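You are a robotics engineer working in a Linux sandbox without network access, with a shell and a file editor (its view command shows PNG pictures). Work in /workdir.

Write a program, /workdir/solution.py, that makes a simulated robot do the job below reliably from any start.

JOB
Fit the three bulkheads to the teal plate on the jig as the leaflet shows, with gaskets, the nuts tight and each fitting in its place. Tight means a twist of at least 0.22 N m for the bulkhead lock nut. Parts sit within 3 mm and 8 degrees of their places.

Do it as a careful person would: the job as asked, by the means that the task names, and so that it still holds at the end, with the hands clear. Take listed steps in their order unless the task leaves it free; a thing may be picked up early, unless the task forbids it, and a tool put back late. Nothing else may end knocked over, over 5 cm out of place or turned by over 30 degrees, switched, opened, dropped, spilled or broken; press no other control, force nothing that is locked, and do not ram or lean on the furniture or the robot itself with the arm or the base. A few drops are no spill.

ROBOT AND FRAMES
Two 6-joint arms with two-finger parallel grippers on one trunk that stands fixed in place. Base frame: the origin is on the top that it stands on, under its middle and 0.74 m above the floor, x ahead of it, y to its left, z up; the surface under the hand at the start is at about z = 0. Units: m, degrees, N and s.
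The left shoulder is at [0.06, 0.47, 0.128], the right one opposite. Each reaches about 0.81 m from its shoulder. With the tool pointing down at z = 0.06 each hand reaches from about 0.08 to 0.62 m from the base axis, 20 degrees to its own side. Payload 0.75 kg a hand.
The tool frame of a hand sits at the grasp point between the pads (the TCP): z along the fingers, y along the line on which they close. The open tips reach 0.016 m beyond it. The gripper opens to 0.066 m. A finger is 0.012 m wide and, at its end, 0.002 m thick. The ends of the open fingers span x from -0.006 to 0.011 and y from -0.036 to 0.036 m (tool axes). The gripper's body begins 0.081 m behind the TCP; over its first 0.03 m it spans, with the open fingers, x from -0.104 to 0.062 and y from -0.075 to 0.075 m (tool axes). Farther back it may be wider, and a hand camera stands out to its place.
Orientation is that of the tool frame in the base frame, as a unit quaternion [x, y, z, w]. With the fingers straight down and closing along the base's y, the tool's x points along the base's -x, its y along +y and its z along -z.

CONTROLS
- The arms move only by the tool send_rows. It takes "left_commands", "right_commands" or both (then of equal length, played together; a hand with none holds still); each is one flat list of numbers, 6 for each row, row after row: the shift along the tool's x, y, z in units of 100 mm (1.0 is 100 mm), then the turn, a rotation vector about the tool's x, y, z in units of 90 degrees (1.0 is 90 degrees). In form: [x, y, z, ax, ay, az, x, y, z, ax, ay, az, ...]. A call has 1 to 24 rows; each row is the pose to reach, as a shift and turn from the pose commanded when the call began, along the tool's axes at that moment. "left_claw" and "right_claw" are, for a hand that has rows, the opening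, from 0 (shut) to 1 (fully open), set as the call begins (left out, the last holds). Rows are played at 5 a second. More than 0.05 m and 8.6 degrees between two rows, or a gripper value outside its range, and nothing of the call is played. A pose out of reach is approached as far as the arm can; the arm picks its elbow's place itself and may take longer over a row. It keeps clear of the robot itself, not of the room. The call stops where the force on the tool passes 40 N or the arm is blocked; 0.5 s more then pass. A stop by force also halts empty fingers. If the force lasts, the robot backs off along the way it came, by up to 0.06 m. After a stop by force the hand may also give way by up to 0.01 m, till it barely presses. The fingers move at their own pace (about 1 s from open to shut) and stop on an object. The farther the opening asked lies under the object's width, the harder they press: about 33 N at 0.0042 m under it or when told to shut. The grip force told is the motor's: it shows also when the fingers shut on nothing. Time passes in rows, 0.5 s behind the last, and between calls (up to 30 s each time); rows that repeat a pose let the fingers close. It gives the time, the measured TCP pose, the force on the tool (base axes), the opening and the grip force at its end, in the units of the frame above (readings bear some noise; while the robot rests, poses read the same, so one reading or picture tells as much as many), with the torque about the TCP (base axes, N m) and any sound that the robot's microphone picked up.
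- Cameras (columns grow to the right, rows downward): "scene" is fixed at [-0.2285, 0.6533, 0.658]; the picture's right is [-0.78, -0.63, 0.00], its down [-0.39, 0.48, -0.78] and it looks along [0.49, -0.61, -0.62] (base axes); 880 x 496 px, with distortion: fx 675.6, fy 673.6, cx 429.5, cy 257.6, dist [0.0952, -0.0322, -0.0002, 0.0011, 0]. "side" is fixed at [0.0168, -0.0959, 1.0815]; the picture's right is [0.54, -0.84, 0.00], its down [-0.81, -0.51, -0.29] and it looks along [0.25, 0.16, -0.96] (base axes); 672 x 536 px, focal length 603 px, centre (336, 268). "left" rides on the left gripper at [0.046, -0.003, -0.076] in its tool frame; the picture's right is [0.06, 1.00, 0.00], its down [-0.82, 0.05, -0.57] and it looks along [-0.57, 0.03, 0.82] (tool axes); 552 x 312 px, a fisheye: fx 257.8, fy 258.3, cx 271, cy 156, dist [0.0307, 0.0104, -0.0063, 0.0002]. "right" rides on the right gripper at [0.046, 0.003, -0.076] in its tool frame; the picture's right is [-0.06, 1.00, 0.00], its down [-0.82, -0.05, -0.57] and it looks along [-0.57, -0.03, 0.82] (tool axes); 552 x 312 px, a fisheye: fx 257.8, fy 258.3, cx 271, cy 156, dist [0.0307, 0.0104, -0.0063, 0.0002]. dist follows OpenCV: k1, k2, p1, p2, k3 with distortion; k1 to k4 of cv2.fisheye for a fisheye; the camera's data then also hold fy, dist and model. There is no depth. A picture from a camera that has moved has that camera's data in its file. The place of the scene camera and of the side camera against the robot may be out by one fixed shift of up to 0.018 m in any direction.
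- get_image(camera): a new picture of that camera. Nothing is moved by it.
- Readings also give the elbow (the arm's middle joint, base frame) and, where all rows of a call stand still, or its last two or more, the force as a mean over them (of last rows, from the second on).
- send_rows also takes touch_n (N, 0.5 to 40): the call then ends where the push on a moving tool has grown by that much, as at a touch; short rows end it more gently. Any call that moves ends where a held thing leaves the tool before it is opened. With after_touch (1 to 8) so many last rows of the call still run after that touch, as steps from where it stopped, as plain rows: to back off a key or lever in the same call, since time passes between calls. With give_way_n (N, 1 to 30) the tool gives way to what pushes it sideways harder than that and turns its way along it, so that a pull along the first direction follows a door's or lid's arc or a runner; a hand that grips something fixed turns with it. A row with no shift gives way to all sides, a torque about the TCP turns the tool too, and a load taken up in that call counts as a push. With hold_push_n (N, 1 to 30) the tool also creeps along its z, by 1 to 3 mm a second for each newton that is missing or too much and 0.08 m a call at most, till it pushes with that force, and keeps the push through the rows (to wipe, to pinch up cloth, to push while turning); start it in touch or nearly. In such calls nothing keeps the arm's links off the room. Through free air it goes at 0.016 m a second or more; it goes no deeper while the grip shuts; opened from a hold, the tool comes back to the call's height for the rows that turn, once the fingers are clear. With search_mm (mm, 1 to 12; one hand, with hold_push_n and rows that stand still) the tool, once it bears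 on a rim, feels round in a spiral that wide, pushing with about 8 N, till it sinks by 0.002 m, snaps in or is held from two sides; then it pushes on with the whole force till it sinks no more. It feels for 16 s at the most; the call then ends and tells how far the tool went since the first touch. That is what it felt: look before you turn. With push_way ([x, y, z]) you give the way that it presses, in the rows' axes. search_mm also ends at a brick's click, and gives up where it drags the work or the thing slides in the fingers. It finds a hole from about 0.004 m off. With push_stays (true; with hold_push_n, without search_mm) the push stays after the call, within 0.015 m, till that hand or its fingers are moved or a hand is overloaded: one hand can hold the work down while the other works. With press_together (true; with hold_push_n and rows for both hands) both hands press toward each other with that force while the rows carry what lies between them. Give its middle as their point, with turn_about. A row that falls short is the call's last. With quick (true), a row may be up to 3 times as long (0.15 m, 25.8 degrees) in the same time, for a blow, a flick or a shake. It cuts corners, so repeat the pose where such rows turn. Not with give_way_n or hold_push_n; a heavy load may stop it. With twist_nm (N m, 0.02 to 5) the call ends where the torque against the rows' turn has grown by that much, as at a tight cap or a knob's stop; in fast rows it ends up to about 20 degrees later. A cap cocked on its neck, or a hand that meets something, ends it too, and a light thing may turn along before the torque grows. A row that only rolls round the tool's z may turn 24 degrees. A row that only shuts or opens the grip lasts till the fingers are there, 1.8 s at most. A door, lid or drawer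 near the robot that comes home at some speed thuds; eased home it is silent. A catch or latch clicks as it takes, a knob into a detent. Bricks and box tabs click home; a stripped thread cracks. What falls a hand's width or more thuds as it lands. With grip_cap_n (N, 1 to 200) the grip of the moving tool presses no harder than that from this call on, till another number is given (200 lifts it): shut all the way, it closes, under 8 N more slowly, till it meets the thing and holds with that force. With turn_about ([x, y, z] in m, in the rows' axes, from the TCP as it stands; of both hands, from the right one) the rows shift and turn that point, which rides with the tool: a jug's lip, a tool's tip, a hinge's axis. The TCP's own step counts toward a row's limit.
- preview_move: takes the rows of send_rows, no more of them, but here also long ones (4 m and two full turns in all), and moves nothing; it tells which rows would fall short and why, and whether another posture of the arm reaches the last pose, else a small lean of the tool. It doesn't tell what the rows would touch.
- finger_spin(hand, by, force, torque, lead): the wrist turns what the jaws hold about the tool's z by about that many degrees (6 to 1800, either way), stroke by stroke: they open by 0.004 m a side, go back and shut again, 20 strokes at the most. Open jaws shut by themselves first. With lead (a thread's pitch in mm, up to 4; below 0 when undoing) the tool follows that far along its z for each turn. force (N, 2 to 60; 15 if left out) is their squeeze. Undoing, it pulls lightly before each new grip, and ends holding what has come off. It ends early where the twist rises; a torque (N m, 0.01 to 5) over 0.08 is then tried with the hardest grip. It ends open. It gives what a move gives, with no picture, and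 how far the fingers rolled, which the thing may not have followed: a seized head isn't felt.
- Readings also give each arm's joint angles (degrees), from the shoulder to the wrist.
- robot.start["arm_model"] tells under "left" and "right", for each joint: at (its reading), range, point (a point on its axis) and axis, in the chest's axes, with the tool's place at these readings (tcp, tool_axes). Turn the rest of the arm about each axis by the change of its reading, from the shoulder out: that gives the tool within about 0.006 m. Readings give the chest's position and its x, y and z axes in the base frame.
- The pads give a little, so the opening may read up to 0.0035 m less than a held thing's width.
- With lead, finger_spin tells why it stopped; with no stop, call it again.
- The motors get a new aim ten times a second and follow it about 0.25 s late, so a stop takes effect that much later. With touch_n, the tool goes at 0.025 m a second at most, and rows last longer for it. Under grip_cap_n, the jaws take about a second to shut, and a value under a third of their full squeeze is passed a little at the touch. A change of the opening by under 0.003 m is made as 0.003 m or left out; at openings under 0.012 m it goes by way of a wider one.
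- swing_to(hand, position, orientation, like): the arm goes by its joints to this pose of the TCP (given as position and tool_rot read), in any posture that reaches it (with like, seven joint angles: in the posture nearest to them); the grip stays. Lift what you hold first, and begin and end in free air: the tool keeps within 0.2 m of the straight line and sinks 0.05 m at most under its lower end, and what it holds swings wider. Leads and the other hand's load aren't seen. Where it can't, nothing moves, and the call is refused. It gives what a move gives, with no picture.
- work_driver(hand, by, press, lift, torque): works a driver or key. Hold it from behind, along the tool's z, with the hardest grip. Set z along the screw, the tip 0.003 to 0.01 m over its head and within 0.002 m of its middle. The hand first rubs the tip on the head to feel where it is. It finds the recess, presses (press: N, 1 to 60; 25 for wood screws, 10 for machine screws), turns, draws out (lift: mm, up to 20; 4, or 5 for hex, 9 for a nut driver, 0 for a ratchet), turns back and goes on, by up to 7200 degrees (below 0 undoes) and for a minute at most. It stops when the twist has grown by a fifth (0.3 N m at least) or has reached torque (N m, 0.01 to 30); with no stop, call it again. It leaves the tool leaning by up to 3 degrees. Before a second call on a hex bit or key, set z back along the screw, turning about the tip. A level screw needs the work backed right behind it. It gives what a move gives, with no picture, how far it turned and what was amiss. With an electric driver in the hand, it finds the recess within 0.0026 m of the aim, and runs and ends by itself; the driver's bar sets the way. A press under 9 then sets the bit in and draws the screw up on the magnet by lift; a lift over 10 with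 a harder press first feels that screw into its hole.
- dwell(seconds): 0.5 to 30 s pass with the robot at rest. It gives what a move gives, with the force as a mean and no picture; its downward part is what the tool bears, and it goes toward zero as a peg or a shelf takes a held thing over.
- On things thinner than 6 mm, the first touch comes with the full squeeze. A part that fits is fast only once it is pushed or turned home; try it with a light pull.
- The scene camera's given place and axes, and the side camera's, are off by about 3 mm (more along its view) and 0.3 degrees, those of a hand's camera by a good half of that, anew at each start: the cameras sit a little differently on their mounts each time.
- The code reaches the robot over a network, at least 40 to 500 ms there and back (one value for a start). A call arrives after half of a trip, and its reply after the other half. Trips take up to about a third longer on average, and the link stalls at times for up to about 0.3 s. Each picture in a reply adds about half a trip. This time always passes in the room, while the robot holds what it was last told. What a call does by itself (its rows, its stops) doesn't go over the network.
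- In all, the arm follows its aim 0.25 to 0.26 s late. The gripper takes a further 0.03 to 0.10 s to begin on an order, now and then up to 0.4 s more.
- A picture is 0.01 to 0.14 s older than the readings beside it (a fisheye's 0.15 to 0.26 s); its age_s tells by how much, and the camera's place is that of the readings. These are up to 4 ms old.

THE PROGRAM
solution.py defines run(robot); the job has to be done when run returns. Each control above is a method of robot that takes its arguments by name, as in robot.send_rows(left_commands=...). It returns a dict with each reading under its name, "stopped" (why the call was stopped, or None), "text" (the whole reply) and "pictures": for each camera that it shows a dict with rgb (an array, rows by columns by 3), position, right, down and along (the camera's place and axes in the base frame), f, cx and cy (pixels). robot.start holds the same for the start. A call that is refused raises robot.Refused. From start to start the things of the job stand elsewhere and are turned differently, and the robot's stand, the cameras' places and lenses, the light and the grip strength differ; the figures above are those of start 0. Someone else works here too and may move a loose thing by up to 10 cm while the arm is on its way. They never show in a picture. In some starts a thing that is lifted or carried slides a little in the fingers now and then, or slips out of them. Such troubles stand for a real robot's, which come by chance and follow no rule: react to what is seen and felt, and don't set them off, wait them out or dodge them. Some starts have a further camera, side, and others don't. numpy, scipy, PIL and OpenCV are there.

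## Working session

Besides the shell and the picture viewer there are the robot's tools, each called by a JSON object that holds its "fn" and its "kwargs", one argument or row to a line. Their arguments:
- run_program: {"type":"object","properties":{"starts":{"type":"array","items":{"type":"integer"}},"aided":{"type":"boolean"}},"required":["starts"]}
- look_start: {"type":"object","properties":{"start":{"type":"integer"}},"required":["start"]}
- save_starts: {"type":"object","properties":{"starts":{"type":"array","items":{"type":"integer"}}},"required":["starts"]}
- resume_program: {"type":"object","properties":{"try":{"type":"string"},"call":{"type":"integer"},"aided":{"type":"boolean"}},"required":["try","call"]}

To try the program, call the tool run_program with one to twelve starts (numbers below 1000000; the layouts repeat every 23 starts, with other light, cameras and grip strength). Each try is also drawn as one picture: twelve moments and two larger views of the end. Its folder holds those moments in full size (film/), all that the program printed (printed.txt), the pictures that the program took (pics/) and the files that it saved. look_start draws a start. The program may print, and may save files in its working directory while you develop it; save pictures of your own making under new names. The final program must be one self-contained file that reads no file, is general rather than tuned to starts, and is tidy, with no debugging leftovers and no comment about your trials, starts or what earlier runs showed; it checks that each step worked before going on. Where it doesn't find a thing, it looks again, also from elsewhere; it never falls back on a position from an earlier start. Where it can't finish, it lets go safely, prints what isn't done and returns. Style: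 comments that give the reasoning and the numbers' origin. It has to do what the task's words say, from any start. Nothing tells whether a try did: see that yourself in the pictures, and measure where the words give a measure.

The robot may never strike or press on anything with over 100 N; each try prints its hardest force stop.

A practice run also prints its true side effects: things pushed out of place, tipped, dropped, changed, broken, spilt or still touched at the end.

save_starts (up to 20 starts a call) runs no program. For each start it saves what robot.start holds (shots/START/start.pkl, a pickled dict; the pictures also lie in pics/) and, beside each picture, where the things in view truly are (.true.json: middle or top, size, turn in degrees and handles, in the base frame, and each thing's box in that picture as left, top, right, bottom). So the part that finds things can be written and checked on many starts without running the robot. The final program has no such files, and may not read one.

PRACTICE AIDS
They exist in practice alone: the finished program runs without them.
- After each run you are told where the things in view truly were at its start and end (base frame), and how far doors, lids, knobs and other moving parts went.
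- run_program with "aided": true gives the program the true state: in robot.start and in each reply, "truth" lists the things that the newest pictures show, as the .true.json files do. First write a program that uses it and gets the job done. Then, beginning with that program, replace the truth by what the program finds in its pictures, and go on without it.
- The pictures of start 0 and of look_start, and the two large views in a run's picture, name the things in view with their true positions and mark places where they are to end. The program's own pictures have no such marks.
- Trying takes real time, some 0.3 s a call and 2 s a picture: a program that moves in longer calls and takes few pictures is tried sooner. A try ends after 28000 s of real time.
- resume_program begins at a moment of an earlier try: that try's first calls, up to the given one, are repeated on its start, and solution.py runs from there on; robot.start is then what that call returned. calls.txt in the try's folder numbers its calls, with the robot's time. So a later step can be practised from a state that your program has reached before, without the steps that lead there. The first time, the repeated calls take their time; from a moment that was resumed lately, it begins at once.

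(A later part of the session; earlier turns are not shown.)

```bash
cd /workdir && ls && wc -l src/*.py && grep -n "^def \|^class \|    def " src/f_job.py src/a_arm.py
```

```text
an.py
an1.py
an2.py
an3.py
ba.py
cam.py
ck.py
dev.py
e1.py
e10.py
e11.py
e12.py
e13.py
e14.py
e15.py
e16.py
e17.py
e18.py
e19.py
e2.py
e20.py
e21.py
e3.py
e4.py
e5.py
e6.py
e7.py
e8.py
e9.py
ed.py
eng.py
explore2.py
fin.py
final.py
final_v1.py
final_v2.py
fing.py
g.sh
geo.py
gn.sh
jigs.pkl
kin.py
lay.py
mk.py
mk.sh
mko.py
mont.py
n.py
o1.txt
o2.txt
off.py
ov.py
pics
plot.py
pm.py
prof.pkl
prof.py
raw.py
replay.py
runs
sf.py
shots
show.py
solution.py
src
src_bak1
src_bak2
src_bak3
src_bak4
src_bak5
src_bak6
src_v1
src_v2
start0
t1.py
t10.py
t11.py
t12.py
t13.py
t14.py
t15.py
t16.py
t17.py
t18.py
t19.py
t2.py
t20.py
t21.py
t22.py
t23.py
t24.py
t25.py
t26.py
t3.py
t30.py
t31.py
t32.py
t33.py
t34.py
t35.py
t36.py
t37.py
t38.py
t39.py
t4.py
t40.py
t41.py
t42.py
t5.py
t50.py
t51.py
t52.py
t53.py
t54.py
t55.py
t56.py
t57.py
t58.py
t59.py
t6.py
t60.py
t7.py
t8.py
t9.py
tv.py
un.py
v
   388 src/a_arm.py
   172 src/b_shapes.py
   218 src/c_view.py
   428 src/d_scene.py
   255 src/e_plan.py
   504 src/f_job.py
    31 src/x1.py
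    10 src/x10.py
    18 src/x11.py
    25 src/x12.py
     9 src/x13.py
     8 src/x14.py
    55 src/x15.py
    17 src/x16.py
    15 src/x17.py
    19 src/x18.py
    15 src/x19.py
    22 src/x2.py
    11 src/x20.py
    11 src/x21.py
    19 src/x22.py
    29 src/x3.py
    25 src/x4.py
     5 src/x5.py
    11 src/x6.py
    17 src/x7.py
    20 src/x8.py
    11 src/x9.py
    79 src/x_dev.py
  2447 total
src/f_job.py:16:def heading(T):
src/f_job.py:20:class Job:
src/f_job.py:21:    def __init__(self, robot):
src/f_job.py:32:    def move(self, arm, T, **options):
src/f_job.py:40:    def park(self, arm):
src/f_job.py:45:    def let_go(self, arm, part):
src/f_job.py:53:    def vantage_points(self, arm):
src/f_job.py:70:    def sweep(self, arm, count, near=None):
src/f_job.py:88:    def take_in(self, views):
src/f_job.py:110:    def look_for(self, kinds, near=None):
src/f_job.py:117:    def look_closely(self, arm, part):
src/f_job.py:130:    def look_aslant(self, arm, part, turn_from=None):
src/f_job.py:144:    def pick(self, arm, part, grip):
src/f_job.py:146:        def as_planned():
src/f_job.py:178:    def set_down(self, arm, goal):
src/f_job.py:197:    def shove(self, part, arm, start, end):
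src/f_job.py:209:    def axis(self, kind, seat):
src/f_job.py:218:    def over(self, arm, seat, height):
src/f_job.py:224:    def line_up(self, arm, seat):
src/f_job.py:251:    def tip_in(self, arm, seat):
src/f_job.py:256:        def tilted(out, tilt, draw, depth):
src/f_job.py:269:    def insert(self, arm, seat):
src/f_job.py:297:    def push_gasket(arm, part, slope):
src/f_job.py:299:        def tips_at(height, aside=0):  # the lowest bit of the slanted fingertips
src/f_job.py:313:    def screw(self, arm, part):
src/f_job.py:335:    def tighten(arm):
src/f_job.py:345:    def inspect(self):
src/f_job.py:374:    def finish(self, part, seat):
src/f_job.py:390:    def fetch(self, kind, seat):
src/f_job.py:392:        def off(part):
src/f_job.py:429:    def deliver(self, arm, seat):
src/f_job.py:451:    def fit_part(self, kind, station):
src/f_job.py:478:    def clear_off(self):
src/f_job.py:492:def run(robot):
src/a_arm.py:25:class Trouble(Exception):
src/a_arm.py:29:class Stopped(Trouble):
src/a_arm.py:33:class Lost(Trouble):
src/a_arm.py:36:    def __init__(self, part):
src/a_arm.py:43:def pose(at=(0, 0, 0), turn=(0, 0, 0)):
src/a_arm.py:50:def inverse(T):
src/a_arm.py:54:def apply(T, points):
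src/a_arm.py:58:def nudge(T, twist):
src/a_arm.py:65:def twist_between(A, B):
src/a_arm.py:69:def lever(offset):
src/a_arm.py:76:def raised(T, height):
src/a_arm.py:80:def pointing_down(at, heading=0.0, lean=0.0):
src/a_arm.py:85:def norm(v):
src/a_arm.py:89:def unit(v):
src/a_arm.py:111:class Arm:
src/a_arm.py:114:    def __init__(self, robot, name):
src/a_arm.py:124:    def chain(self, q):
src/a_arm.py:137:    def unchain(self, T):
src/a_arm.py:148:    def elbow_angles(out, up):
src/a_arm.py:156:    def wrist(q):
src/a_arm.py:162:    def loads(q):
src/a_arm.py:167:    def tool(self, q=None):
src/a_arm.py:174:    def sensitivity(self, q):
src/a_arm.py:180:    def angles(self, T, rounds=3):
src/a_arm.py:187:    def reaches(self, T):
src/a_arm.py:194:    def read(self, reply):
src/a_arm.py:201:    def dead_band(self, q):
src/a_arm.py:209:    def play(self, aims, gap=None, **options):
src/a_arm.py:234:    def absorb(self, reply, aim_lost):
src/a_arm.py:241:    def follow(self, path, push=0 * Z, **options):
src/a_arm.py:255:    def ease(length):
src/a_arm.py:260:    def go(self, T, speed=0.03, **options):
src/a_arm.py:267:    def press(self, T, most):
src/a_arm.py:285:    def feel_in(self, T):
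src/a_arm.py:294:    def roll(self, angle, pace, gap=None, **options):
src/a_arm.py:307:    def twist(self):
src/a_arm.py:310:    def anchor(self):
src/a_arm.py:319:    def route(self, T, height, reach):
src/a_arm.py:321:        def polar(q):
src/a_arm.py:324:        def joints(p):  # a hand that leans may have to give up some of that on the way up
src/a_arm.py:328:        def leg(*corners):
src/a_arm.py:335:        def lifted(p, z):
src/a_arm.py:346:    def travel(self, route, **options):
src/a_arm.py:355:    def set_gap(self, gap, rows=1, **options):
src/a_arm.py:358:    def correct(self, T, point, height_too):
src/a_arm.py:372:    def step(self, step):
src/a_arm.py:379:    def settle(self, T, point=0 * Z, within=0.5 * MM, height_within=1.5 * MM):
```

```bash
cd /workdir && cat src/a_arm.py
```

```text
"""Fits three bulkheads, with gaskets, lock nuts and fittings, to the plate on the jig.

The parts leave about a millimetre of play, but the hands are truly several millimetres and
degrees from where they are read. So everything is measured with the hand cameras: models of
the parts are laid on the edges in each picture, and every fit also calibrates the arm that took
it. The fixed cameras are too far off to add to that.

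The leaflet's order is kept: bulkheads into the pockets, gaskets onto their stubs, the plate,
the nuts, and then the fittings. A part counts as fitted only once it was felt to be home and a
picture shows it there. One that is moved, dropped or toppled is sought and taken up again.
"""
from collections import namedtuple
from itertools import product

import cv2
import numpy as np
from scipy.linalg import block_diag
from scipy.spatial import cKDTree
from scipy.spatial.transform import Rotation

MM, DEG = 1e-3, np.pi / 180
X, Y, Z = np.eye(3)


class Trouble(Exception):
    """A step did not work out."""


class Stopped(Trouble):
    """The robot ended a move early."""


class Lost(Trouble):
    """A part is no longer where it was, on the table or in the fingers."""

    def __init__(self, part):
        super().__init__(f"lost sight or hold of a {part.kind}")
        self.part = part


# ---------------------------------------------------------------- poses (4 x 4 matrices)

def pose(at=(0, 0, 0), turn=(0, 0, 0)):
    T = np.eye(4)
    T[:3, :3] = cv2.Rodrigues(np.asarray(turn, float))[0]
    T[:3, 3] = at
    return T


def inverse(T):
    return np.linalg.inv(T)


def apply(T, points):
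    return np.asarray(points) @ T[:3, :3].T + T[:3, 3]


def nudge(T, twist):
    """T shifted by twist[:3] and turned about its own origin by twist[3:], in the outer axes."""
    moved = pose(turn=twist[3:]) @ T
    moved[:3, 3] = T[:3, 3] + twist[:3]
    return moved


def twist_between(A, B):
    return np.r_[B[:3, 3] - A[:3, 3], Rotation.from_matrix(B[:3, :3] @ A[:3, :3].T).as_rotvec()]


def lever(offset):
    """Turns the twist of a body into its twist about a point that lies so far from its origin."""
    L = np.eye(6)
    L[:3, 3:] = np.cross(np.eye(3), offset).T
    return L


def raised(T, height):
    return pose(height * Z) @ T


def pointing_down(at, heading=0.0, lean=0.0):
    """Tool pose whose camera looks toward the heading; a lean tips the fingers that way too."""
    return pose(at, heading * Z) @ pose(turn=(np.pi - lean) * Y)


def norm(v):
    return np.linalg.norm(v, axis=-1)


def unit(v):
    return v / np.maximum(norm(v), 1e-12)[..., None]


# ---------------------------------------------------------------- the arms

# Links and joint ranges as in robot.start["arm_model"], the ranges less a few degrees.
UPPER, FOREARM, HAND = np.array([0.05955, 0, 0.3]), 0.3, 0.1997
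FLANGE = pose(turn=90 * DEG * Y)
LOWEST, HIGHEST = np.array([[-167, -97, 5, -101, 10, -167], [167, 68, 174, 101, 122, 167]]) * DEG
STRETCH, ROOMY_STRETCH = 0.6, 0.594  # shoulder to wrist at most, and with some to spare; the arm is straight at 0.606
STEADY = 0.555  # beyond this the hand wobbles by 2 mm and more, as the elbow is nearly straight
OPEN = 66 * MM
STIFFNESS = np.array([240, 240, 240, 30, 30, 30])  # N m a radian, from pushes on the jig
# What the true tool may differ by from the readings (one sigma): joint zeros, sag of the three
# pitch joints, the stand of the arm, the seat of the hand, and a rest that is new in each posture.
ARM_DOUBT = np.r_[np.array([0.7, 0.7, 0.7, 1.5, 1.5, 2.0]) * DEG, [0.4 * DEG] * 3,
                  [1.5 * MM] * 3, [0.15 * DEG] * 3, [1.0 * MM] * 3, [0.2 * DEG] * 3,
                  [0.4 * MM] * 3, [0.08 * DEG] * 3]
POSTURE_REST = slice(21, 27)


class Arm:
    """Kinematics of one arm with their calibration, and moves that allow for joint friction."""

    def __init__(self, robot, name):
        self.robot, self.name = robot, name
        self.side = 1 if name == "left" else -1
        self.shoulder = np.array([0.06, 0.47 * self.side, 0.128])
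        self.errors = np.zeros(len(ARM_DOUBT))
        self.extra_lag = np.zeros((2, 6))  # learnt on the spot, for falling and rising angles
        self.held, self.hold, self.grip_gap = None, None, 0  # the part in the fingers, its pose in the tool frame, the gap
        self.read(robot.start)
        self.aim, self.aim_known = self.q.copy(), False

    def chain(self, q):
        """Pose of the TCP as the robot reckons it at the joint angles q, and its Jacobian."""
        s = self.side
        links = ((-s * Z, q[0], 0 * X), (Y, q[1], UPPER), (Y, q[2] - 90 * DEG, FOREARM * X),
                 (-s * X, q[3], 0 * X), (Y, q[4], HAND * X), (-s * X, q[5], 0 * X))
        T, axes, pivots = pose(self.shoulder), [], []
        for axis, angle, link in links:
            axes.append(T[:3, :3] @ axis)
            pivots.append(T[:3, 3])
            T = T @ pose(turn=axis * angle)
            T[:3, 3] += T[:3, :3] @ link
        return T @ FLANGE, np.c_[np.cross(axes, T[:3, 3] - pivots), axes].T

    def unchain(self, T):
        """The inverse of chain, with the elbow up and the wrist bent down."""
        x, y, h = T[:3, 3] - HAND * T[:3, 2] - self.shoulder
        heading = np.arctan2(y, x)
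        upper, fore = self.elbow_angles(np.hypot(x, y), h)
        M = pose(turn=(90 * DEG - upper - fore) * Y) @ pose(turn=-heading * Z) @ T @ FLANGE.T
        s = -self.side
        return np.array([s * heading, upper, fore, s * np.arctan2(M[1, 0], -M[2, 0]),
                         np.arccos(np.clip(M[0, 0], -1, 1)), s * np.arctan2(M[0, 1], M[0, 2])])

    @staticmethod
    def elbow_angles(out, up):
        """Shoulder and elbow angle that put the wrist so far out and up from the shoulder."""
        d, a, b = np.hypot(out, up), norm(UPPER), FOREARM
        inner = np.arccos(np.clip(np.array([(a * a - b * b + d * d) / a, (b * b - a * a + d * d) / b]) / (2 * d), -1, 1))
        upper = np.arctan2(out, up) - inner[0] - np.arctan2(UPPER[0], UPPER[2])
        return upper, np.arctan2(out, up) + inner[1] - upper

    @staticmethod
    def wrist(q):
        """How far out and up from the shoulder the wrist is."""
        out, _, up = apply(pose(turn=q[1] * Y), UPPER + apply(pose(turn=q[2] * Y), FOREARM * Z))
        return np.array([out, up])

    @staticmethod
    def loads(q):
        """Gravity's moment on shoulder, elbow and wrist pitch, each about 1 when held out level."""
        fore, hand = np.sin(q[1] + q[2]), np.sin(q[1] + q[2] + q[4])
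        return np.array([[0, np.sin(q[1] + 0.2) + 0.6 * fore, 0, 0, 0, 0], [0, 0, fore, 0, 0, 0], [0, 0, 0, 0, 2 * hand, 0]]).T

    def tool(self, q=None):
        """Where the tool truly is when the joints read q."""
        q, e = self.q if q is None else q, self.errors
        stand = pose(self.shoulder + e[9:12], e[12:15]) @ pose(-self.shoulder)
        seat = e[15:21] + e[POSTURE_REST]
        return stand @ self.chain(q + e[:6] + self.loads(q) @ e[6:9])[0] @ pose(seat[:3], seat[3:])

    def sensitivity(self, q):
        """The twist of the true tool for a change of each of the errors."""
        T, J = self.chain(q)
        seat = block_diag(T[:3, :3], T[:3, :3])
        return np.c_[J, J @ self.loads(q), lever(T[:3, 3] - self.shoulder), seat, seat]

    def angles(self, T, rounds=3):
        """The readings at which the tool truly is at T."""
        q = self.unchain(T)
        for _ in range(rounds):
            q = self.unchain(self.chain(q)[0] @ inverse(self.tool(q)) @ T)
        return q

    def reaches(self, T):
        """An empty hand keeps some reach to spare, as a part never sits in it quite as planned."""
        q = self.angles(T, 1)
        spare = 0 if self.held else 1
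        return bool(np.all((LOWEST + 3 * DEG * spare < q) & (q < HIGHEST - 3 * DEG * spare))
                    and norm(self.wrist(q)) < (ROOMY_STRETCH if spare else STRETCH) and self.wrist(q)[0] > 0.11)

    def read(self, reply):
        # The angles come in steps of 0.1 degrees; the position is five times finer and refines them.
        q = np.delete(reply[self.name + "_joint angles"], 2) * DEG
        T, J = self.chain(q)
        self.q = q + np.linalg.pinv(J[:3]) @ (reply[self.name + "_position"] - T[:3, 3])
        self.gap, self.reply = reply[self.name + "_finger_gap"], reply

    def dead_band(self, q):
        """Middle and half width of the lead over a joint within which it stands still.

        Measured by coming to one posture from both sides; the shoulder's grows with the reach."""
        out = self.wrist(q)[0]
        return (np.array([0, 0.22 - 3.35 * out, -0.38, 0, 0, 0]) * DEG,
                np.array([0.17, 0.5 + 1.5 * out, 0.42, 0.19, 0.28, 0.2]) * DEG)

    def play(self, aims, gap=None, **options):
        """Sends joint aims as rows."""
        rows, last = [], self.aim
        for aim in aims:  # rows may be 50 mm and 8.6 degrees apart
            step = twist_between(self.chain(last)[0], self.chain(aim)[0])
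            pieces = int(max(norm(step[:3]) / 0.045, norm(step[3:]) / (8 * DEG))) + 1
            rows += list(np.linspace(last, aim, pieces + 1)[1:])
            last = aim
        if gap is not None:
            options[self.name + "_claw"] = float(np.clip(gap / OPEN, 0, 1))
        for batch in np.array_split(rows, -(-len(rows) // 22)):  # 22 rows stay under half a turn
            start = inverse(self.chain(self.aim)[0])
            steps = [twist_between(np.eye(4), start @ self.chain(q)[0]) for q in batch]
            commands = (np.array(steps) / np.repeat([0.1, 90 * DEG], 3)).ravel().tolist()
            reply = self.robot.send_rows(**{self.name + "_commands": commands}, **options)
            self.aim = batch[-1]
            stopped = reply["stopped"] or "out of reach" in reply["text"]
            self.absorb(reply, stopped)
            if self.held and ("left the tool" in reply["text"] or self.gap < self.grip_gap - 4 * MM):
                part, self.held = self.held, None
                part.T = self.tool() @ self.hold
                raise Lost(part)
            if stopped:
                raise Stopped(f"the {self.name} arm was stopped")

    def absorb(self, reply, aim_lost):
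        """Takes a reply in. After a stop the robot aims at its readings, and sags into the dead band."""
        self.read(reply)
        if aim_lost:
            middle, half = self.dead_band(self.q)
            self.aim, self.aim_known = self.q + np.clip(0, middle - half, middle + half), False

    def follow(self, path, push=0 * Z, **options):
        """Moves along joint angles, leading each joint by its friction and by what a push bends it.

        The last row takes the lead back, or the joints would creep on."""
        aims, last, way = [], self.q, np.zeros(6)
        for q in path:
            way = np.where(abs(q - last) > 1e-5, np.sign(q - last), way)
            middle, half = self.dead_band(q)
            middle += push @ self.chain(q)[1][:3] / STIFFNESS
            aims.append(q + middle + way * (half + np.where(way > 0, self.extra_lag[1], self.extra_lag[0])))
            last = q
        self.play(aims + [aims[-1], last + middle], **options)

    @staticmethod
    def ease(length):
        """Fractions of a way that is so many rows long at full speed, with a soft start and end."""
        t = np.linspace(0, 1, int(1.4 * length) + 2)[1:]
        return 0.2 * t + 0.8 * t * t * (3 - 2 * t)

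    def go(self, T, speed=0.03, **options):
        """Straight to the true pose T, at so many metres a row."""
        start = self.tool()
        way = twist_between(start, T)
        fractions = self.ease(max(norm(way[:3]) / speed, norm(way[3:]) / (8 * DEG)))
        self.follow([self.angles(nudge(start, s * way)) for s in fractions], **options)

    def press(self, T, most):
        """Pushes straight down to T, as hard as it takes, up to so many newtons. Returns the height that is left.

        Meeting something hard at speed makes a blow of several times the push. So each step is spread over
        four rows (6 mm a second), the last ones are short, and the push is eased when the hand runs ahead."""
        force, left = 0, (self.tool() - T)[2, 3]
        while left > 0.8 * MM and force <= most:
            step, before = min(left + 0.5 * MM, (3 if force and left < 10 * MM else 5) * MM), left
            try:
                self.follow([self.angles(raised(T, left - k * step / 4)) for k in range(1, 5)], -force * Z)
            except Stopped:  # friction shows as force, so the 40 N stop may come early; it goes no farther then
                return min(left, (self.tool() - T)[2, 3])
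            left = (self.tool() - T)[2, 3]
            note("press", force, twist_between(T, self.tool()) / np.repeat([MM, DEG], 3), self.reply[self.name + "_contact_force"])
            force += 5 if before - left < step / 2 else -5 if force and before - left > 1.2 * step else 0
        self.follow([self.q])
        return left

    def feel_in(self, T):
        """Lets the robot feel round for the hole that the held part just misses. Returns the height left to T."""
        try:
            self.play([self.aim] * 2, hold_push_n=6, search_mm=4, push_way=(-self.tool()[2, :3]).tolist())
        except Stopped:  # which is also how it ends when the part has sunk in
            pass
        self.absorb(self.reply, True)
        return (self.tool() - T)[2, 3]

    def roll(self, angle, pace, gap=None, **options):
        """Turns the last joint alone, clockwise from above, by so much a row. A new gap is waited for.

        Tells whether it got through without a stop."""
        turns = np.r_[np.zeros(0 if gap is None else 3), np.linspace(0, angle, int(abs(angle) / pace) + 2)[1:], angle, angle]
        options[self.name + "_commands"] = np.outer(turns / (90 * DEG), np.eye(6)[5]).ravel().tolist()
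        if gap is not None:
            options[self.name + "_claw"] = gap / OPEN
        reply = self.robot.send_rows(**options)
        self.aim = self.aim - self.side * angle * np.eye(6)[5]
        self.absorb(reply, reply["stopped"])
        return not reply["stopped"]

    def twist(self):
        return self.reply[self.name + "_torque"][2]

    def anchor(self):
        """Makes the aim known again: rows are relative to it, but swing_to is absolute."""
        aim = self.q + self.dead_band(self.q)[0]
        T = self.chain(aim)[0]
        self.read(self.robot.swing_to(hand=self.name, position=T[:3, 3].tolist(),
                                      orientation=Rotation.from_matrix(T[:3, :3]).as_quat().tolist(),
                                      like=np.insert(aim / DEG, 2, 0).tolist()))
        self.aim, self.aim_known = aim, True

    def route(self, T, height, reach):
        """Joint angles to T in three legs: up to the TCP height, in to the reach and round the waist, and down."""
        def polar(q):
            return np.r_[q[0], self.wrist(q), q[3], q[1] + q[2] + q[4], q[5]]

        def joints(p):  # a hand that leans may have to give up some of that on the way up
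            upper, fore = self.elbow_angles(p[1], p[2])
            return np.clip([p[0], upper, fore, p[3], p[4] - upper - fore, p[5]], LOWEST, HIGHEST)

        def leg(*corners):
            path = []
            for a, b in zip(corners, corners[1:]):
                rows = max(abs(b - a) / [0.035 / a[1], 0.035, 0.035, 6 * DEG, 6 * DEG, 9 * DEG])
                path += [joints(a + s * (b - a)) for s in self.ease(rows)] if rows > 0.03 else []
            return path

        def lifted(p, z):
            return np.r_[p[:2], max(p[2], min(p[2] + height - z, np.sqrt(max(ROOMY_STRETCH ** 2 - p[1] ** 2, 0)))), p[3:]]

        ends = [(polar(self.q), self.tool()[2, 3]), (polar(self.angles(T)), T[2, 3])]
        ups = [p[2] + max(height - z, 0) for p, z in ends]
        out = min(ends[0][0][1], ends[1][0][1], np.sqrt(ROOMY_STRETCH ** 2 - max(ups) ** 2), reach)
        first, last = (lifted(p, z) for p, z in ends)
        return (leg(ends[0][0], first),
                leg(first, np.r_[first[0], out, max(ups), first[3:]], np.r_[last[0], out, max(ups), last[3:]], last),
                leg(last, ends[1][0]))

    def travel(self, route, **options):
        up, over, down = route
        self.extra_lag[:] = 0
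        if up:
            self.follow(up, **options)
        if not self.aim_known:
            self.anchor()
        self.follow(over + down or [self.q], **options)

    def set_gap(self, gap, rows=1, **options):
        self.play([self.aim] * rows, gap, **options)

    def correct(self, T, point, height_too):
        """One fine step toward T, exact for a point of the tool.

        The elbow is left alone, as it sticks most: waist and wrist pitch steer sideways, the
        shoulder sets the height and the last joint the heading."""
        now = self.tool()
        way = twist_between(now @ pose(point), T @ pose(point))
        J = lever(now[:3, :3] @ point) @ self.chain(self.q)[1]
        joints, axes = ([0, 4, 5, 1], [0, 1, 5, 2]) if height_too else ([0, 4, 5], [0, 1, 5])
        step = np.zeros(6)
        step[joints] = np.linalg.solve(J[np.ix_(axes, joints)], way[axes])
        step[abs(step) < np.array([0.012, 0, 0, 0, 0.03, 0.2]) * DEG] = 0
        self.step(step)

    def step(self, step):
        goal = self.q + step
        self.follow([self.q + s * step for s in self.ease(abs(step).max() / DEG)])
        for j in np.nonzero(step)[0]:
            lag = self.extra_lag[int(step[j] > 0)]
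            lag[j] = np.clip(lag[j] + 0.6 * np.sign(step[j]) * (goal - self.q)[j], -0.3 * DEG, 0.4 * DEG)

    def settle(self, T, point=0 * Z, within=0.5 * MM, height_within=1.5 * MM):
        """Brings a point of the tool to where it is in the pose T, as near as a dozen steps get it."""
        for _ in range(12):
            way = twist_between(self.tool() @ pose(point), T @ pose(point))
            if norm(way[3:5]) > 1.1 * DEG or norm(way[:2]) > 4 * MM or abs(way[2]) > max(3 * MM, height_within):
                self.step(self.angles(T) - self.q)
            elif norm(way[:2]) > within or abs(way[2]) > height_within or abs(way[5]) > 0.5 * DEG:
                self.correct(T, point, abs(way[2]) > 0.7 * height_within)
            else:
                return
```

```bash
cd /workdir && sed -n 1,260p src/f_job.py
```

```text
# ---------------------------------------------------------------- the job

# Heights (mm) over the table of each kind's underside: where it first meets its seat, and where it ends.
ENTRY = dict(bulkhead=24, gasket=50, plate=50, nut=50, barb=53, pipe=53, valve=53)
SEATED = dict(bulkhead=18, gasket=26, plate=30, nut=38, barb=32, pipe=32, valve=32)
THREAD, STROKE = 2 * MM, 170 * DEG  # the nut's advance in a turn, and the wrist's turn in one go
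NUT_RISE = 6.2 * MM  # a nut drops onto the stub to so high over the plate
TIGHT = 0.36  # N m as read: the 0.22 asked, 0.05 of the joint's friction, and a margin. The pads roll off at 0.7.
# The leaflet's steps; stations count from the left, and the jig's x points to the right.
STEPS = ([("bulkhead", k) for k in range(3)] + [("gasket", k) for k in range(3)] + [("plate", 1)]
         + [("nut", k) for k in range(3)] + [("barb", 2), ("pipe", 1), ("valve", 0)])


def heading(T):
    return np.arctan2(-T[0, 1], T[1, 1])


class Job:
    def __init__(self, robot):
        self.robot = robot
        self.arms = [Arm(robot, "left"), Arm(robot, "right")]
        self.scene = Scene(robot, self.arms)
        self.planner = Planner(self.scene)
        self.parked, self.vantages = set(), {}
        self.chances = 0  # how often the held part may still miss its seat before it is gripped afresh
        self.unseen = None  # the arm, part and seat, from when a part is let go there till it has been looked at

    # -- getting about

    def move(self, arm, T, **options):
        """To T on a clear way, with the other arm out of it."""
        for other in self.arms:
            if other is not arm:
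                self.park(other)
        self.parked.discard(arm)
        arm.travel(self.planner.way(arm, T), **options)

    def park(self, arm):
        if arm not in self.parked:
            arm.travel(self.planner.way(arm, pointing_down([0.3, 0.5 * arm.side, 0.25], 0)))
            self.parked.add(arm)

    def let_go(self, arm, part):
        """Opens and draws the fingers back till they are past the part."""
        arm.held = None
        arm.set_gap(max(opening(part), min(arm.gap + 10 * MM, OPEN)), 3)
        arm.go(arm.tool() @ pose(-(part.height - HANDLING[part.kind].tips * MM + 12 * MM) * Z), 0.01)

    # -- looking round

    def vantage_points(self, arm):
        """Poses 0.26 m up, the spots of the table that the arm serves, and which pose shows which."""
        if arm not in self.vantages:
            spots = np.mgrid[-0.05:0.52:0.02, -0.02:0.66:0.02, 0:1].reshape(3, -1).T * [1, arm.side, 1]
            spots = spots[in_reach_zone(spots) & (norm((spots - arm.shoulder)[:, :2]) < 0.6)]
            corners = spots[:, None] + np.array([[25, 25, 0], [-25, -25, 0], [-25, 25, 0], [25, -25, 0], [15, 15, 95], [-15, -15, 95]]) * MM
            poses, shown = [], []
            for x, y, turn in np.mgrid[0.02:0.36:0.08, 0.08:0.6:0.08, -150:91:30].reshape(3, -1).T:
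                T = pointing_down([x, y * arm.side, 0.26], turn * arm.side * DEG)
                if arm.reaches(T) and min(np.hypot(x, y), np.hypot(x - 0.06, y - 0.47)) > 0.19 and abs(arm.unchain(T)[5]) < 130 * DEG:
                    arm.sight.T = T @ arm.mount
                    seen = arm.sight.shows(arm.sight.project(corners.reshape(-1, 3))).reshape(len(spots), -1).all(1)
                    poses.append(T)
                    shown.append(seen & (norm(spots - arm.sight.eye) < 0.45))
            self.vantages[arm] = poses, spots, np.array(shown), np.zeros(len(poses))
        return self.vantages[arm]

    def sweep(self, arm, count, near=None):
        """Pictures that together show the arm's side of the table, or the part of it near a point.

        Poses that were used before count less, so that a second sweep looks from elsewhere."""
        poses, spots, shown, used = self.vantage_points(arm)
        wanted = np.ones(len(spots)) if near is None else np.exp(-(norm((spots - near)[:, :2]) / 0.1) ** 2)
        chosen, views = [], []
        for _ in range(count):
            best = np.argmax(shown @ wanted / (1 + used))
            used[best] += 1
            wanted[shown[best]] *= 0.2
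            chosen.append(poses[best])
        while chosen:
            T = chosen.pop(int(np.argmin([abs(arm.angles(T) - arm.q).max() for T in chosen])))
            self.move(arm, T, gap=OPEN)
            views.append(self.scene.photo(arm))
        return views

    def take_in(self, views):
        scene = self.scene
        for view in views:
            if not scene.jig:
                scene.find_jig(view)
        if not scene.jig:
            return
        for view in views:
            scene.place(view)
            scene.calibrate(view)
        for view in views:
            scene.place(view)
            scene.vote(view)
        if not len(scene.leaflet):
            scene.leaflet = find_leaflet(views)[1]
        scene.notice(views)
        note("seen", str(scene.missing()), len(scene.loose))
        on_ridge = np.array([part.T[:2, 3] for part in scene.loose if part.kind == "gasket" and part.T[2, 3] > 10 * MM and not part.perched])
        if len(on_ridge) > 1:
            along = np.linalg.svd(on_ridge - on_ridge.mean(0))[2][0]
            self.planner.ridge = np.arctan2(along[1], along[0])

    def look_for(self, kinds, near=None):
        """Looks ever wider, and from ever other places, until none of these kinds is missing."""
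        for count in ((2, 3) if near is not None else ()) + (9, 9, 9):
            if set(kinds) & set(self.scene.missing()):
                arms = self.arms if count == 9 else [min(self.arms, key=lambda arm: norm(arm.shoulder - near))]
                self.take_in([view for arm in arms for view in self.sweep(arm, count, None if count == 9 else near)])

    def look_closely(self, arm, part):
        """Learns the part's place exactly, or raises Lost if it is no longer about where it was."""
        scene, view = self.scene, self.scene.photo(arm)
        scene.loose.remove(part)
        found = scene.recognise(view, part)
        note("closely", *[(f.kind, round(f.score, 2)) for f in found], *[(f.T - part.T)[:3, 3] * 1e3 for f in found])
        if not found or found[0].kind != part.kind or found[0].score < 0.7 * part.fair:
            scene.notice([view])
            raise Lost(part)
        part.T = found[0].T
        scene.learn(view, [part])
        scene.loose.append(part.seen_in(view))

    def look_aslant(self, arm, part, turn_from=None):
        """A picture of a part on the jig from 35 degrees off its axis, which shows its height and tilt."""
        rate = self.planner.rater(arm, OPEN, self.planner.obstacles())
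        poses = [pointing_down(part.centre(), turn * DEG) @ pose([0.05, 0, -0.065 - part.height / 4]) for turn in range(0, 360, 30)]
        poses += [raised(T, 0.04) for T in poses]
        other_side = [0 if turn_from is None else min(norm(twist_between(turn_from, T)[3:]), 1.5) / 2 for T in poses]
        ratings = [rate(T) - norm(twist_between(arm.tool(), T)[3:]) / 10 - 2 * T[2, 3] for T in poses]
        self.move(arm, poses[np.argmax(np.add(ratings, other_side))], gap=OPEN)
        view = self.scene.photo(arm)
        self.scene.calibrate(view)
        return view

    # -- taking and putting down

    def pick(self, arm, part, grip):
        """Comes down in two stages with a look before each, shuts, and checks what it has got."""
        def as_planned():
            return norm(twist_between(planned, part.T)[3:]) < 25 * DEG

        scene, handling, by_wall = self.scene, HANDLING[part.kind], part.kind == "gasket"
        back = (part.height - handling.tips * MM if upright(part) else 25 * MM) + 12 * MM
        self.move(arm, part.T @ grip @ pose(-(back + 0.035) * Z), gap=OPEN)
        planned = part.T
        self.look_closely(arm, part)
        if as_planned():
            arm.go(part.T @ grip @ pose(-back * Z), 0.012)
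            self.look_closely(arm, part)
        if not as_planned():
            return
        arm.settle(part.T @ grip @ pose(-back * Z), TIPS, 1 * MM, 2.5 * MM)
        if by_wall:  # the inner finger has to be in place before it comes down
            arm.set_gap(opening(part), 2)
        arm.go(part.T @ grip, 0.008, gap=opening(part))
        arm.settle(part.T @ grip, TIPS, 1 * MM, (0.6 if by_wall else 1.2) * MM)
        arm.set_gap(0, 5, grip_cap_n=200)
        note("gripped", part.kind, arm.gap * 1e3, arm.reply[arm.name + "_finger_force"], (inverse(part.T @ grip) @ arm.tool())[:3, 3] * 1e3)
        scene.loose.remove(part)
        width = FOOT.width if part.kind in FITTINGS and grip[2, 3] < 40 * MM else handling.width
        if not -4 < arm.gap / MM - width < 2:  # the pads give by up to 3.5 mm
            arm.set_gap(max(opening(part), min(arm.gap + 10 * MM, OPEN)), 3)
            arm.go(arm.tool() @ pose(-back * Z), 0.01)
            raise Lost(part)
        arm.held, arm.hold, arm.grip_gap, part.origin = part, inverse(arm.tool()) @ part.T, arm.gap, part.T
        self.chances = 2
        arm.hold[1, 3] -= apply(arm.hold @ grip, TIPS)[1]  # the pads have centred it
        arm.go(raised(arm.tool(), 0.03), 0.01)  # far enough to clear a peg
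        scene.in_hand(scene.photo(arm), True)

    def set_down(self, arm, goal):
        """Lowers the held part till it touches the table. Does nothing if it has slid so that a new plan is needed."""
        part, hold = arm.held, arm.hold
        self.move(arm, raised(goal, 0.025) @ inverse(hold))
        view = self.scene.photo(arm)
        self.scene.calibrate(view)
        self.scene.in_hand(view)
        if norm(twist_between(hold, arm.hold)[3:]) > 6 * DEG:
            return
        arm.go(raised(goal, 8 * MM) @ inverse(arm.hold), 0.01)
        # Friction may pass for the touch, and a fitting that is let go some millimetres up may topple.
        # So it is pushed as far as the table is known to be, and only feels its way from there.
        arm.press(raised(goal, 1 * MM) @ inverse(arm.hold), 5)
        arm.press(raised(goal, -12 * MM) @ inverse(arm.hold), 0)
        note("set down", (arm.tool() @ arm.hold - goal)[2, 3] * 1e3)
        part.T, part.perched, part.score = goal, False, 1.0
        self.scene.loose.append(part)
        self.let_go(arm, part)

    def shove(self, part, arm, start, end):
        """Pushes the part along with shut fingers. Where it comes to rest has to be seen."""
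        self.move(arm, start @ pose(-0.06 * Z), gap=0)
        arm.go(start, 0.006)
        arm.settle(start, TIPS, 2 * MM)
        arm.go(end, 0.004)
        arm.go(end @ pose(-0.06 * Z), 0.01)
        part.T = end @ inverse(start) @ part.T
        raise Lost(part)

    # -- assembling

    def axis(self, kind, seat):
        """The seat in the base frame, centred on the stubs as they stand within their play."""
        goal, stubs = self.scene.jig.T @ seat, [part.T[:2, 3] for part in self.scene.built if part.kind == "bulkhead"]
        if kind == "plate":
            goal[:2, 3] = np.mean(stubs, 0)
        elif kind != "bulkhead":
            goal[:2, 3] = min(stubs, key=lambda stub: norm(stub - goal[:2, 3]))
        return goal

    def over(self, arm, seat, height):
        """The tool pose that has the held part's underside so high (mm) over the table, in line with its seat."""
        goal = self.axis(arm.held.kind, seat)
        goal[2, 3] = height * MM
        return goal @ inverse(arm.hold)

    def line_up(self, arm, seat):
        """Brings the held part to 4 mm over where it enters, by pictures that show both it and the jig."""
        scene, part = self.scene, arm.held
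        high = self.over(arm, seat, ENTRY[part.kind] + 25)
        if part.kind == "plate":  # it would hide the jig, so the first look is from beside it
            beside = [pose(side * scene.jig.T[:3, 1]) @ high for side in (0.06, -0.06)]
            self.move(arm, max(beside, key=arm.reaches))
            scene.calibrate(scene.photo(arm))
            arm.go(self.over(arm, seat, ENTRY[part.kind] + 25), 0.02)
        elif norm(twist_between(arm.tool(), high)[:2]) < 0.01:
            arm.go(high, 0.01)
        else:
            self.move(arm, high)
        for look in range(5):
            view = scene.photo(arm)
            scene.calibrate(view)
            if look == 0:  # lower down, the edges of the seat get mixed up with the part's own
                scene.in_hand(view)
            T = self.over(arm, seat, ENTRY[part.kind] + 4)
            off = twist_between(arm.tool() @ arm.hold, T @ arm.hold)
            note("line up", off / np.repeat([MM, DEG], 3))
            if look and norm(off[:2]) < 0.6 * MM and abs(off[5]) < 0.6 * DEG:
                return
            if look == 0:
                arm.go(T, 0.01)
            arm.settle(T, arm.hold[:3, 3], 0.45 * MM)

    def tip_in(self, arm, seat):
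        """Leads a bulkhead's flange into its pocket, which leaves it less than a millimetre.

        Tilted by 10 degrees, one corner dips in 2.5 mm clear of the wall. Drawn as far the other way,
        it nests in the pocket's corner and so centres the flange, which is then levelled."""
        def tilted(out, tilt, draw, depth):
            corner = flange[:3, 3] + 25 * MM * out
            return pose(corner + (draw * out - depth * Z) * MM, tilt * DEG * np.cross(Z, out)) @ pose(-corner) @ level

        level = self.over(arm, seat, ENTRY["bulkhead"])
```

```bash
cd /workdir && sed -n 260,504p src/f_job.py
```

```text
        level = self.over(arm, seat, ENTRY["bulkhead"])
        flange, rate = level @ arm.hold, self.planner.rater(arm, opening(arm.held), self.planner.obstacles([self.scene.jig], None))
        out = max((T[:3, 1] for T in turned(flange, 60)), key=lambda out: rate(tilted(out, 10, 0, 5)))
        stages = ((10, -2.5, -4), (10, -2.5, 4.3), (10, 2.5, 5.3), (0, 1, 6.3))
        arm.go(tilted(out, *stages[0]), 0.005)
        arm.settle(tilted(out, *stages[0]), arm.hold[:3, 3], 0.7 * MM, 0.8 * MM)
        arm.follow([arm.angles(tilted(out, *stage)) for a, b in zip(stages, stages[1:]) for stage in np.linspace(a, b, 6)[1:]])
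        note("tipped", out @ level[:3, :3], twist_between(flange, arm.tool() @ arm.hold) / np.repeat([MM, DEG], 3))

    def insert(self, arm, seat):
        """Lowers the held part into its seat and tells by the depth whether it went in."""
        kind = arm.held.kind
        if kind == "gasket":  # as low as the inner finger can go, which is to the top of the stub
            T = self.over(arm, seat, ENTRY[kind])
            T = raised(T, 50.5 * MM - apply(T, TIPS)[2])
            arm.go(T, 0.004)
            arm.settle(T, arm.hold[:3, 3], 0.5 * MM, 0.6 * MM)
            return True
        if kind == "bulkhead":
            self.tip_in(arm, seat)
        # Only lightly, since a part that has missed would be pushed askew in the fingers.
        T = self.over(arm, seat, SEATED[kind] + (NUT_RISE / MM - 1.5) * (kind == "nut"))
        left = arm.press(raised(T, -3 * MM), 0) - 3 * MM
        note("inserted", left * 1e3)
        # What is halfway in needs no search, which would only wrench the bulkheads about.
        slack = (2 if kind in ("bulkhead", "nut") else 10) * MM
        if left > slack:
            left = arm.feel_in(T)
            note("felt", left * 1e3, twist_between(T, arm.tool())[:2] * 1e3, str(arm.reply["stopped"])[30:70])
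        if left > slack or norm((arm.tool() - T)[:2, 3]) > 5 * MM:  # still on the rim, or slid off outside it
            return False
        if kind in FITTINGS:  # a firm push takes it home
            arm.press(raised(T, -8 * MM), 15)
            note("firmly", (arm.tool() - T)[2, 3] * 1e3)
        return True

    @staticmethod
    def push_gasket(arm, part, slope):
        """The gasket clings to the stub; a fingertip on either side slides it down. The slope points to its low side."""
        def tips_at(height, aside=0):  # the lowest bit of the slanted fingertips
            return pointing_down(np.r_[part.T[:2, 3] + aside * MM * unit(slope), height * MM], facing) @ pose(-TIPS - 2 * MM * X)

        facing = heading(arm.tool())
        # From 27 degrees of tilt on, its high side is within the stub's rim, where that finger would miss it.
        # So the finger first rakes it outward and down, along the way that it takes as it swings level.
        stages = ((72, 14, 0.01), (63, 14, 0.005), (54.5, 0, 0.003)) if norm(slope) > np.sin(20 * DEG) else ((62, 0, 0.01),)
        for height, aside, speed in stages:
            arm.go(tips_at(height, aside), speed, gap=33 * MM)
            arm.settle(tips_at(height, aside), TIPS, 0.6 * MM)
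        part.felt = arm.press(tips_at(30.8), 25) < 2.5 * MM
        note("pushed", facing / DEG, str(part.felt), (arm.tool() - tips_at(30.8))[2, 3] * 1e3)
        arm.go(tips_at(65), 0.01)

    def screw(self, arm, part):
        """Runs the nut down from where it rests on the thread, stroke by stroke, and tightens it."""
        turned, free, start_rise = 0, True, np.clip(part.T[2, 3] - SEATED["nut"] * MM, 0, NUT_RISE)
        for _ in range(14):
            arm.roll(max(arm.side * arm.q[5] - STROKE / 2, -STROKE), 22 * DEG, 50 * MM)
            rise = max(start_rise - turned / (2 * np.pi) * THREAD, 0)
            height = (SEATED["nut"] + HANDLING["nut"].tips) * MM + TIPS[2] + rise
            arm.settle(pointing_down(np.r_[part.T[:2, 3], height], heading(arm.tool())), 0 * Z, 1 * MM, 1 * MM)
            if not free and self.tighten(arm):
                part.felt = True
                arm.set_gap(52 * MM, 3)
                return arm.go(raised(arm.tool(), 0.025), 0.01)
            # A light grip slips at about 0.25 N m, so meeting the plate at speed does no harm.
            start = arm.q[5]
            free = arm.roll(STROKE, (20 if rise > 1.3 * THREAD else 10) * DEG, 0, grip_cap_n=10, twist_nm=0.13)
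            free, turned = free and arm.twist() < 0.16, turned + abs(arm.q[5] - start)
            note("stroke", turned / DEG, arm.twist(), arm.gap * 1e3, (arm.tool() - part.T)[:2, 3] * 1e3)
            if arm.gap < 34 * MM:  # that is the bare stub
                break
        self.let_go(arm, part)

    @staticmethod
    def tighten(arm):
        """With the hardest grip, in steps that let the twist be read. Tells whether it is tight."""
        arm.roll(0, 1, 0, grip_cap_n=200)
        for _ in range(14):
            arm.roll((2 if arm.twist() < 0.2 else 1) * DEG, 1 * DEG)
            note("tighten", arm.twist(), arm.gap * 1e3)
            if arm.twist() > TIGHT:
                return True
        return False

    def inspect(self):
        """Books the part last let go as built if a picture shows it in its seat, else as loose where it is."""
        scene, (arm, part, seat), first = self.scene, self.unseen, None
        if arm.gap < arm.grip_gap + 3 * MM:  # the work on it was cut short
            self.let_go(arm, part)
        part.T, floor, sightings = scene.jig.T @ seat, scene.jig.solids, []
        for _ in range(2):
            scene.loose.append(part)  # so that the hand keeps clear of it
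            try:
                view = self.look_aslant(arm, part, first)
            finally:
                scene.loose.remove(part)
            if part.kind == "bulkhead":  # no light gets into the gap round it
                scene.jig.solids = floor + [Solid("black", 18, 18.1, hexagon(46, seat[0, 3] / MM))]
            found, first = scene.at_seat(view, part.kind, seat), arm.tool()
            off = twist_between(scene.jig.T @ seat, found.T)
            note("placed", part.kind, found.score, off / np.repeat([MM, DEG], 3))
            if found.score > 0.3 and norm(off[:3]) < 3 * MM and norm(off[3:]) < 5 * DEG and part.felt:
                part.seat, part.T, self.unseen = seat, scene.jig.T @ seat, None
                scene.built.append(part)
                return True
            scene.jig.solids = floor
            sightings.append(found)
        self.unseen, found = None, max(sightings, key=Part.worth)
        if found.score < 0.4:
            raise Lost(part)
        scene.loose.append(found)
        return False

    def finish(self, part, seat):
        """Takes up a gasket or nut that is on its stub but not down."""
        at, slope = self.axis(part.kind, seat)[:3, 3], part.T[:2, 2]
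        arm = min(self.arms, key=lambda arm: norm(arm.shoulder - at))
        poses = [pointing_down(at + 0.07 * Z, -arm.side * 80 * DEG)]
        if part.kind == "gasket" and norm(slope) > np.sin(6 * DEG):  # one that hangs askew needs a finger on its high side
            poses = turned(pointing_down(at + 0.07 * Z, np.arctan2(slope[1], slope[0]) + 90 * DEG), 180)
        self.move(arm, min(poses, key=lambda T: abs(arm.unchain(T)[5])), gap=OPEN)
        self.scene.calibrate(self.scene.photo(arm))
        self.scene.loose.remove(part)
        part.T, self.unseen = raised(self.axis(part.kind, seat), part.T[2, 3] - at[2]), (arm, part, seat)
        if part.kind == "nut":
            self.screw(arm, part)
        else:
            self.push_gasket(arm, part, slope)

    def fetch(self, kind, seat):
        """Picks up a loose part of that kind, or works on one that is already on the stub."""
        def off(part):
            return norm((part.T - goal)[:2, 3]) / MM

        scene, goal = self.scene, self.scene.jig.T @ seat
        if not any(part.kind == kind for part in scene.loose):
            self.look_for([kind])
        # Any surplus ones are mistakes, most likely the worst seen.
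        needed = COUNT[kind] - sum(part.kind == kind for part in scene.built)
        parts = sorted((part for part in scene.loose if part.kind == kind), key=Part.worth, reverse=True)[:needed]
        # One in the seat's way has to go first, and what lies on the work next; else left parts serve left stations.
        parts.sort(key=lambda part: (not scene.over_jig(part.centre(), 0), -part.T[1, 3]))
        parts = [part for part in parts if off(part) < 45] or parts
        for part in parts if kind in ("gasket", "nut") else ():
            most, tilt = (8, 50) if kind == "gasket" else (3, 25)  # beyond that it is better taken off again
            if off(part) < most and part.T[2, 2] > np.cos(tilt * DEG):
                return self.finish(part, seat)
        for part in parts:
            plan = self.planner.for_loose(part, goal)
            if plan:
                note("take", kind, plan.arm.name, plan.seats, plan.rating, part.T[:3, 3], heading_of(part.T @ plan.grip), plan.goal[:3, 3], heading_of(plan.goal @ plan.grip))
                try:
                    return self.pick(plan.arm, part, plan.grip)
                except Stopped:
                    self.planner.barred.append(part.T @ plan.grip)
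                    raise
        if parts and kind == "gasket" and off(parts[0]) < 12:  # hooked on the stub, with no room for a finger inside
            return self.finish(parts[0], seat)
        # No grip has room, so one is pushed into the open and sought afresh. The plate would sweep too much along.
        try:
            shove = parts and kind != "plate" and self.planner.for_shove(parts[0])
            note("shove", parts and parts[0].centre(), *((shove[0].name, shove[1][:3, 3], shove[2][:3, 3], heading_of(shove[1])) if shove else ()))
            if shove:
                self.shove(parts[0], *shove)
        finally:
            scene.loose, self.planner.barred = [part for part in scene.loose if part not in parts], []
        raise Trouble(f"found no {kind} that can be taken")

    def deliver(self, arm, seat):
        """Takes the held part to its seat, or else to a place from which it can get there."""
        part, goal = arm.held, self.scene.jig.T @ seat
        plan = self.planner.for_held(arm, goal, self.chances > 0) or self.planner.for_held(arm, goal)
        if not plan:
            raise Trouble(f"found no place for the {part.kind}")
        if not plan.seats:
            note("to spot", plan.goal[:3, 3], heading_of(plan.goal @ plan.grip))
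            return self.set_down(arm, plan.goal)
        seat = inverse(self.scene.jig.T) @ plan.goal
        self.line_up(arm, seat)
        if not self.insert(arm, seat):
            self.chances -= 1
            return
        arm.held, part.T, self.unseen = None, self.axis(part.kind, seat), (arm, part, seat)
        if part.kind == "nut":
            part.T = raised(part.T, NUT_RISE)
            self.screw(arm, part)
        else:
            part.felt = part.kind != "gasket"  # that only hangs on the stub, and is looked at before it is pushed
            self.let_go(arm, part)

    def fit_part(self, kind, station):
        """Does whatever the state of things calls for, until a picture has shown the part in its seat."""
        seat = pose([STATIONS[station] * MM, 0, SEATED[kind] * MM], -90 * DEG * Z * (kind == "valve"))  # handle to the robot
        lost, troubles = None, 0
        for _ in range(40):
            holder = next((arm for arm in self.arms if arm.held), None)
            try:
                if lost:
                    lost, near = None, lost.centre()
                    self.look_for([kind], near)
                elif self.unseen:
                    if self.inspect():
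                        return
                elif holder:
                    self.deliver(holder, seat)
                else:
                    self.fetch(kind, seat)
            except Lost as trouble:
                lost = trouble.part
                note("LOST", lost.kind, lost.centre())
            except (Trouble, self.robot.Refused) as trouble:
                note("TROUBLE", str(trouble))
                troubles += 1
                if troubles == 8:
                    raise
        raise Trouble(f"the {kind} could not be fitted")

    def clear_off(self):
        """Puts down what is still held and takes both hands away."""
        for arm in sorted(self.arms, key=lambda arm: arm in self.parked):
            for _ in range(3):
                try:
                    plan = arm.held and self.planner.for_held(arm, None, False)
                    if plan:
                        self.set_down(arm, plan.goal)
                    self.park(arm)
                    break
                except (Trouble, self.robot.Refused) as trouble:
                    print("While clearing off:", trouble)


def run(robot):
    job = Job(robot)
    try:
        job.look_for(COUNT)
        if not job.scene.jig:
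            raise Trouble("the jig is not to be seen")
        for kind, station in STEPS:
            job.fit_part(kind, station)
        print("All parts are fitted.")
    except (Trouble, robot.Refused) as trouble:
        undone = [f"{kind} at station {station + 1}" for kind, station in STEPS[len(job.scene.built):]]
        print(f"Stopped: {trouble}. Not done: {', '.join(undone)}.")
    job.clear_off()
```

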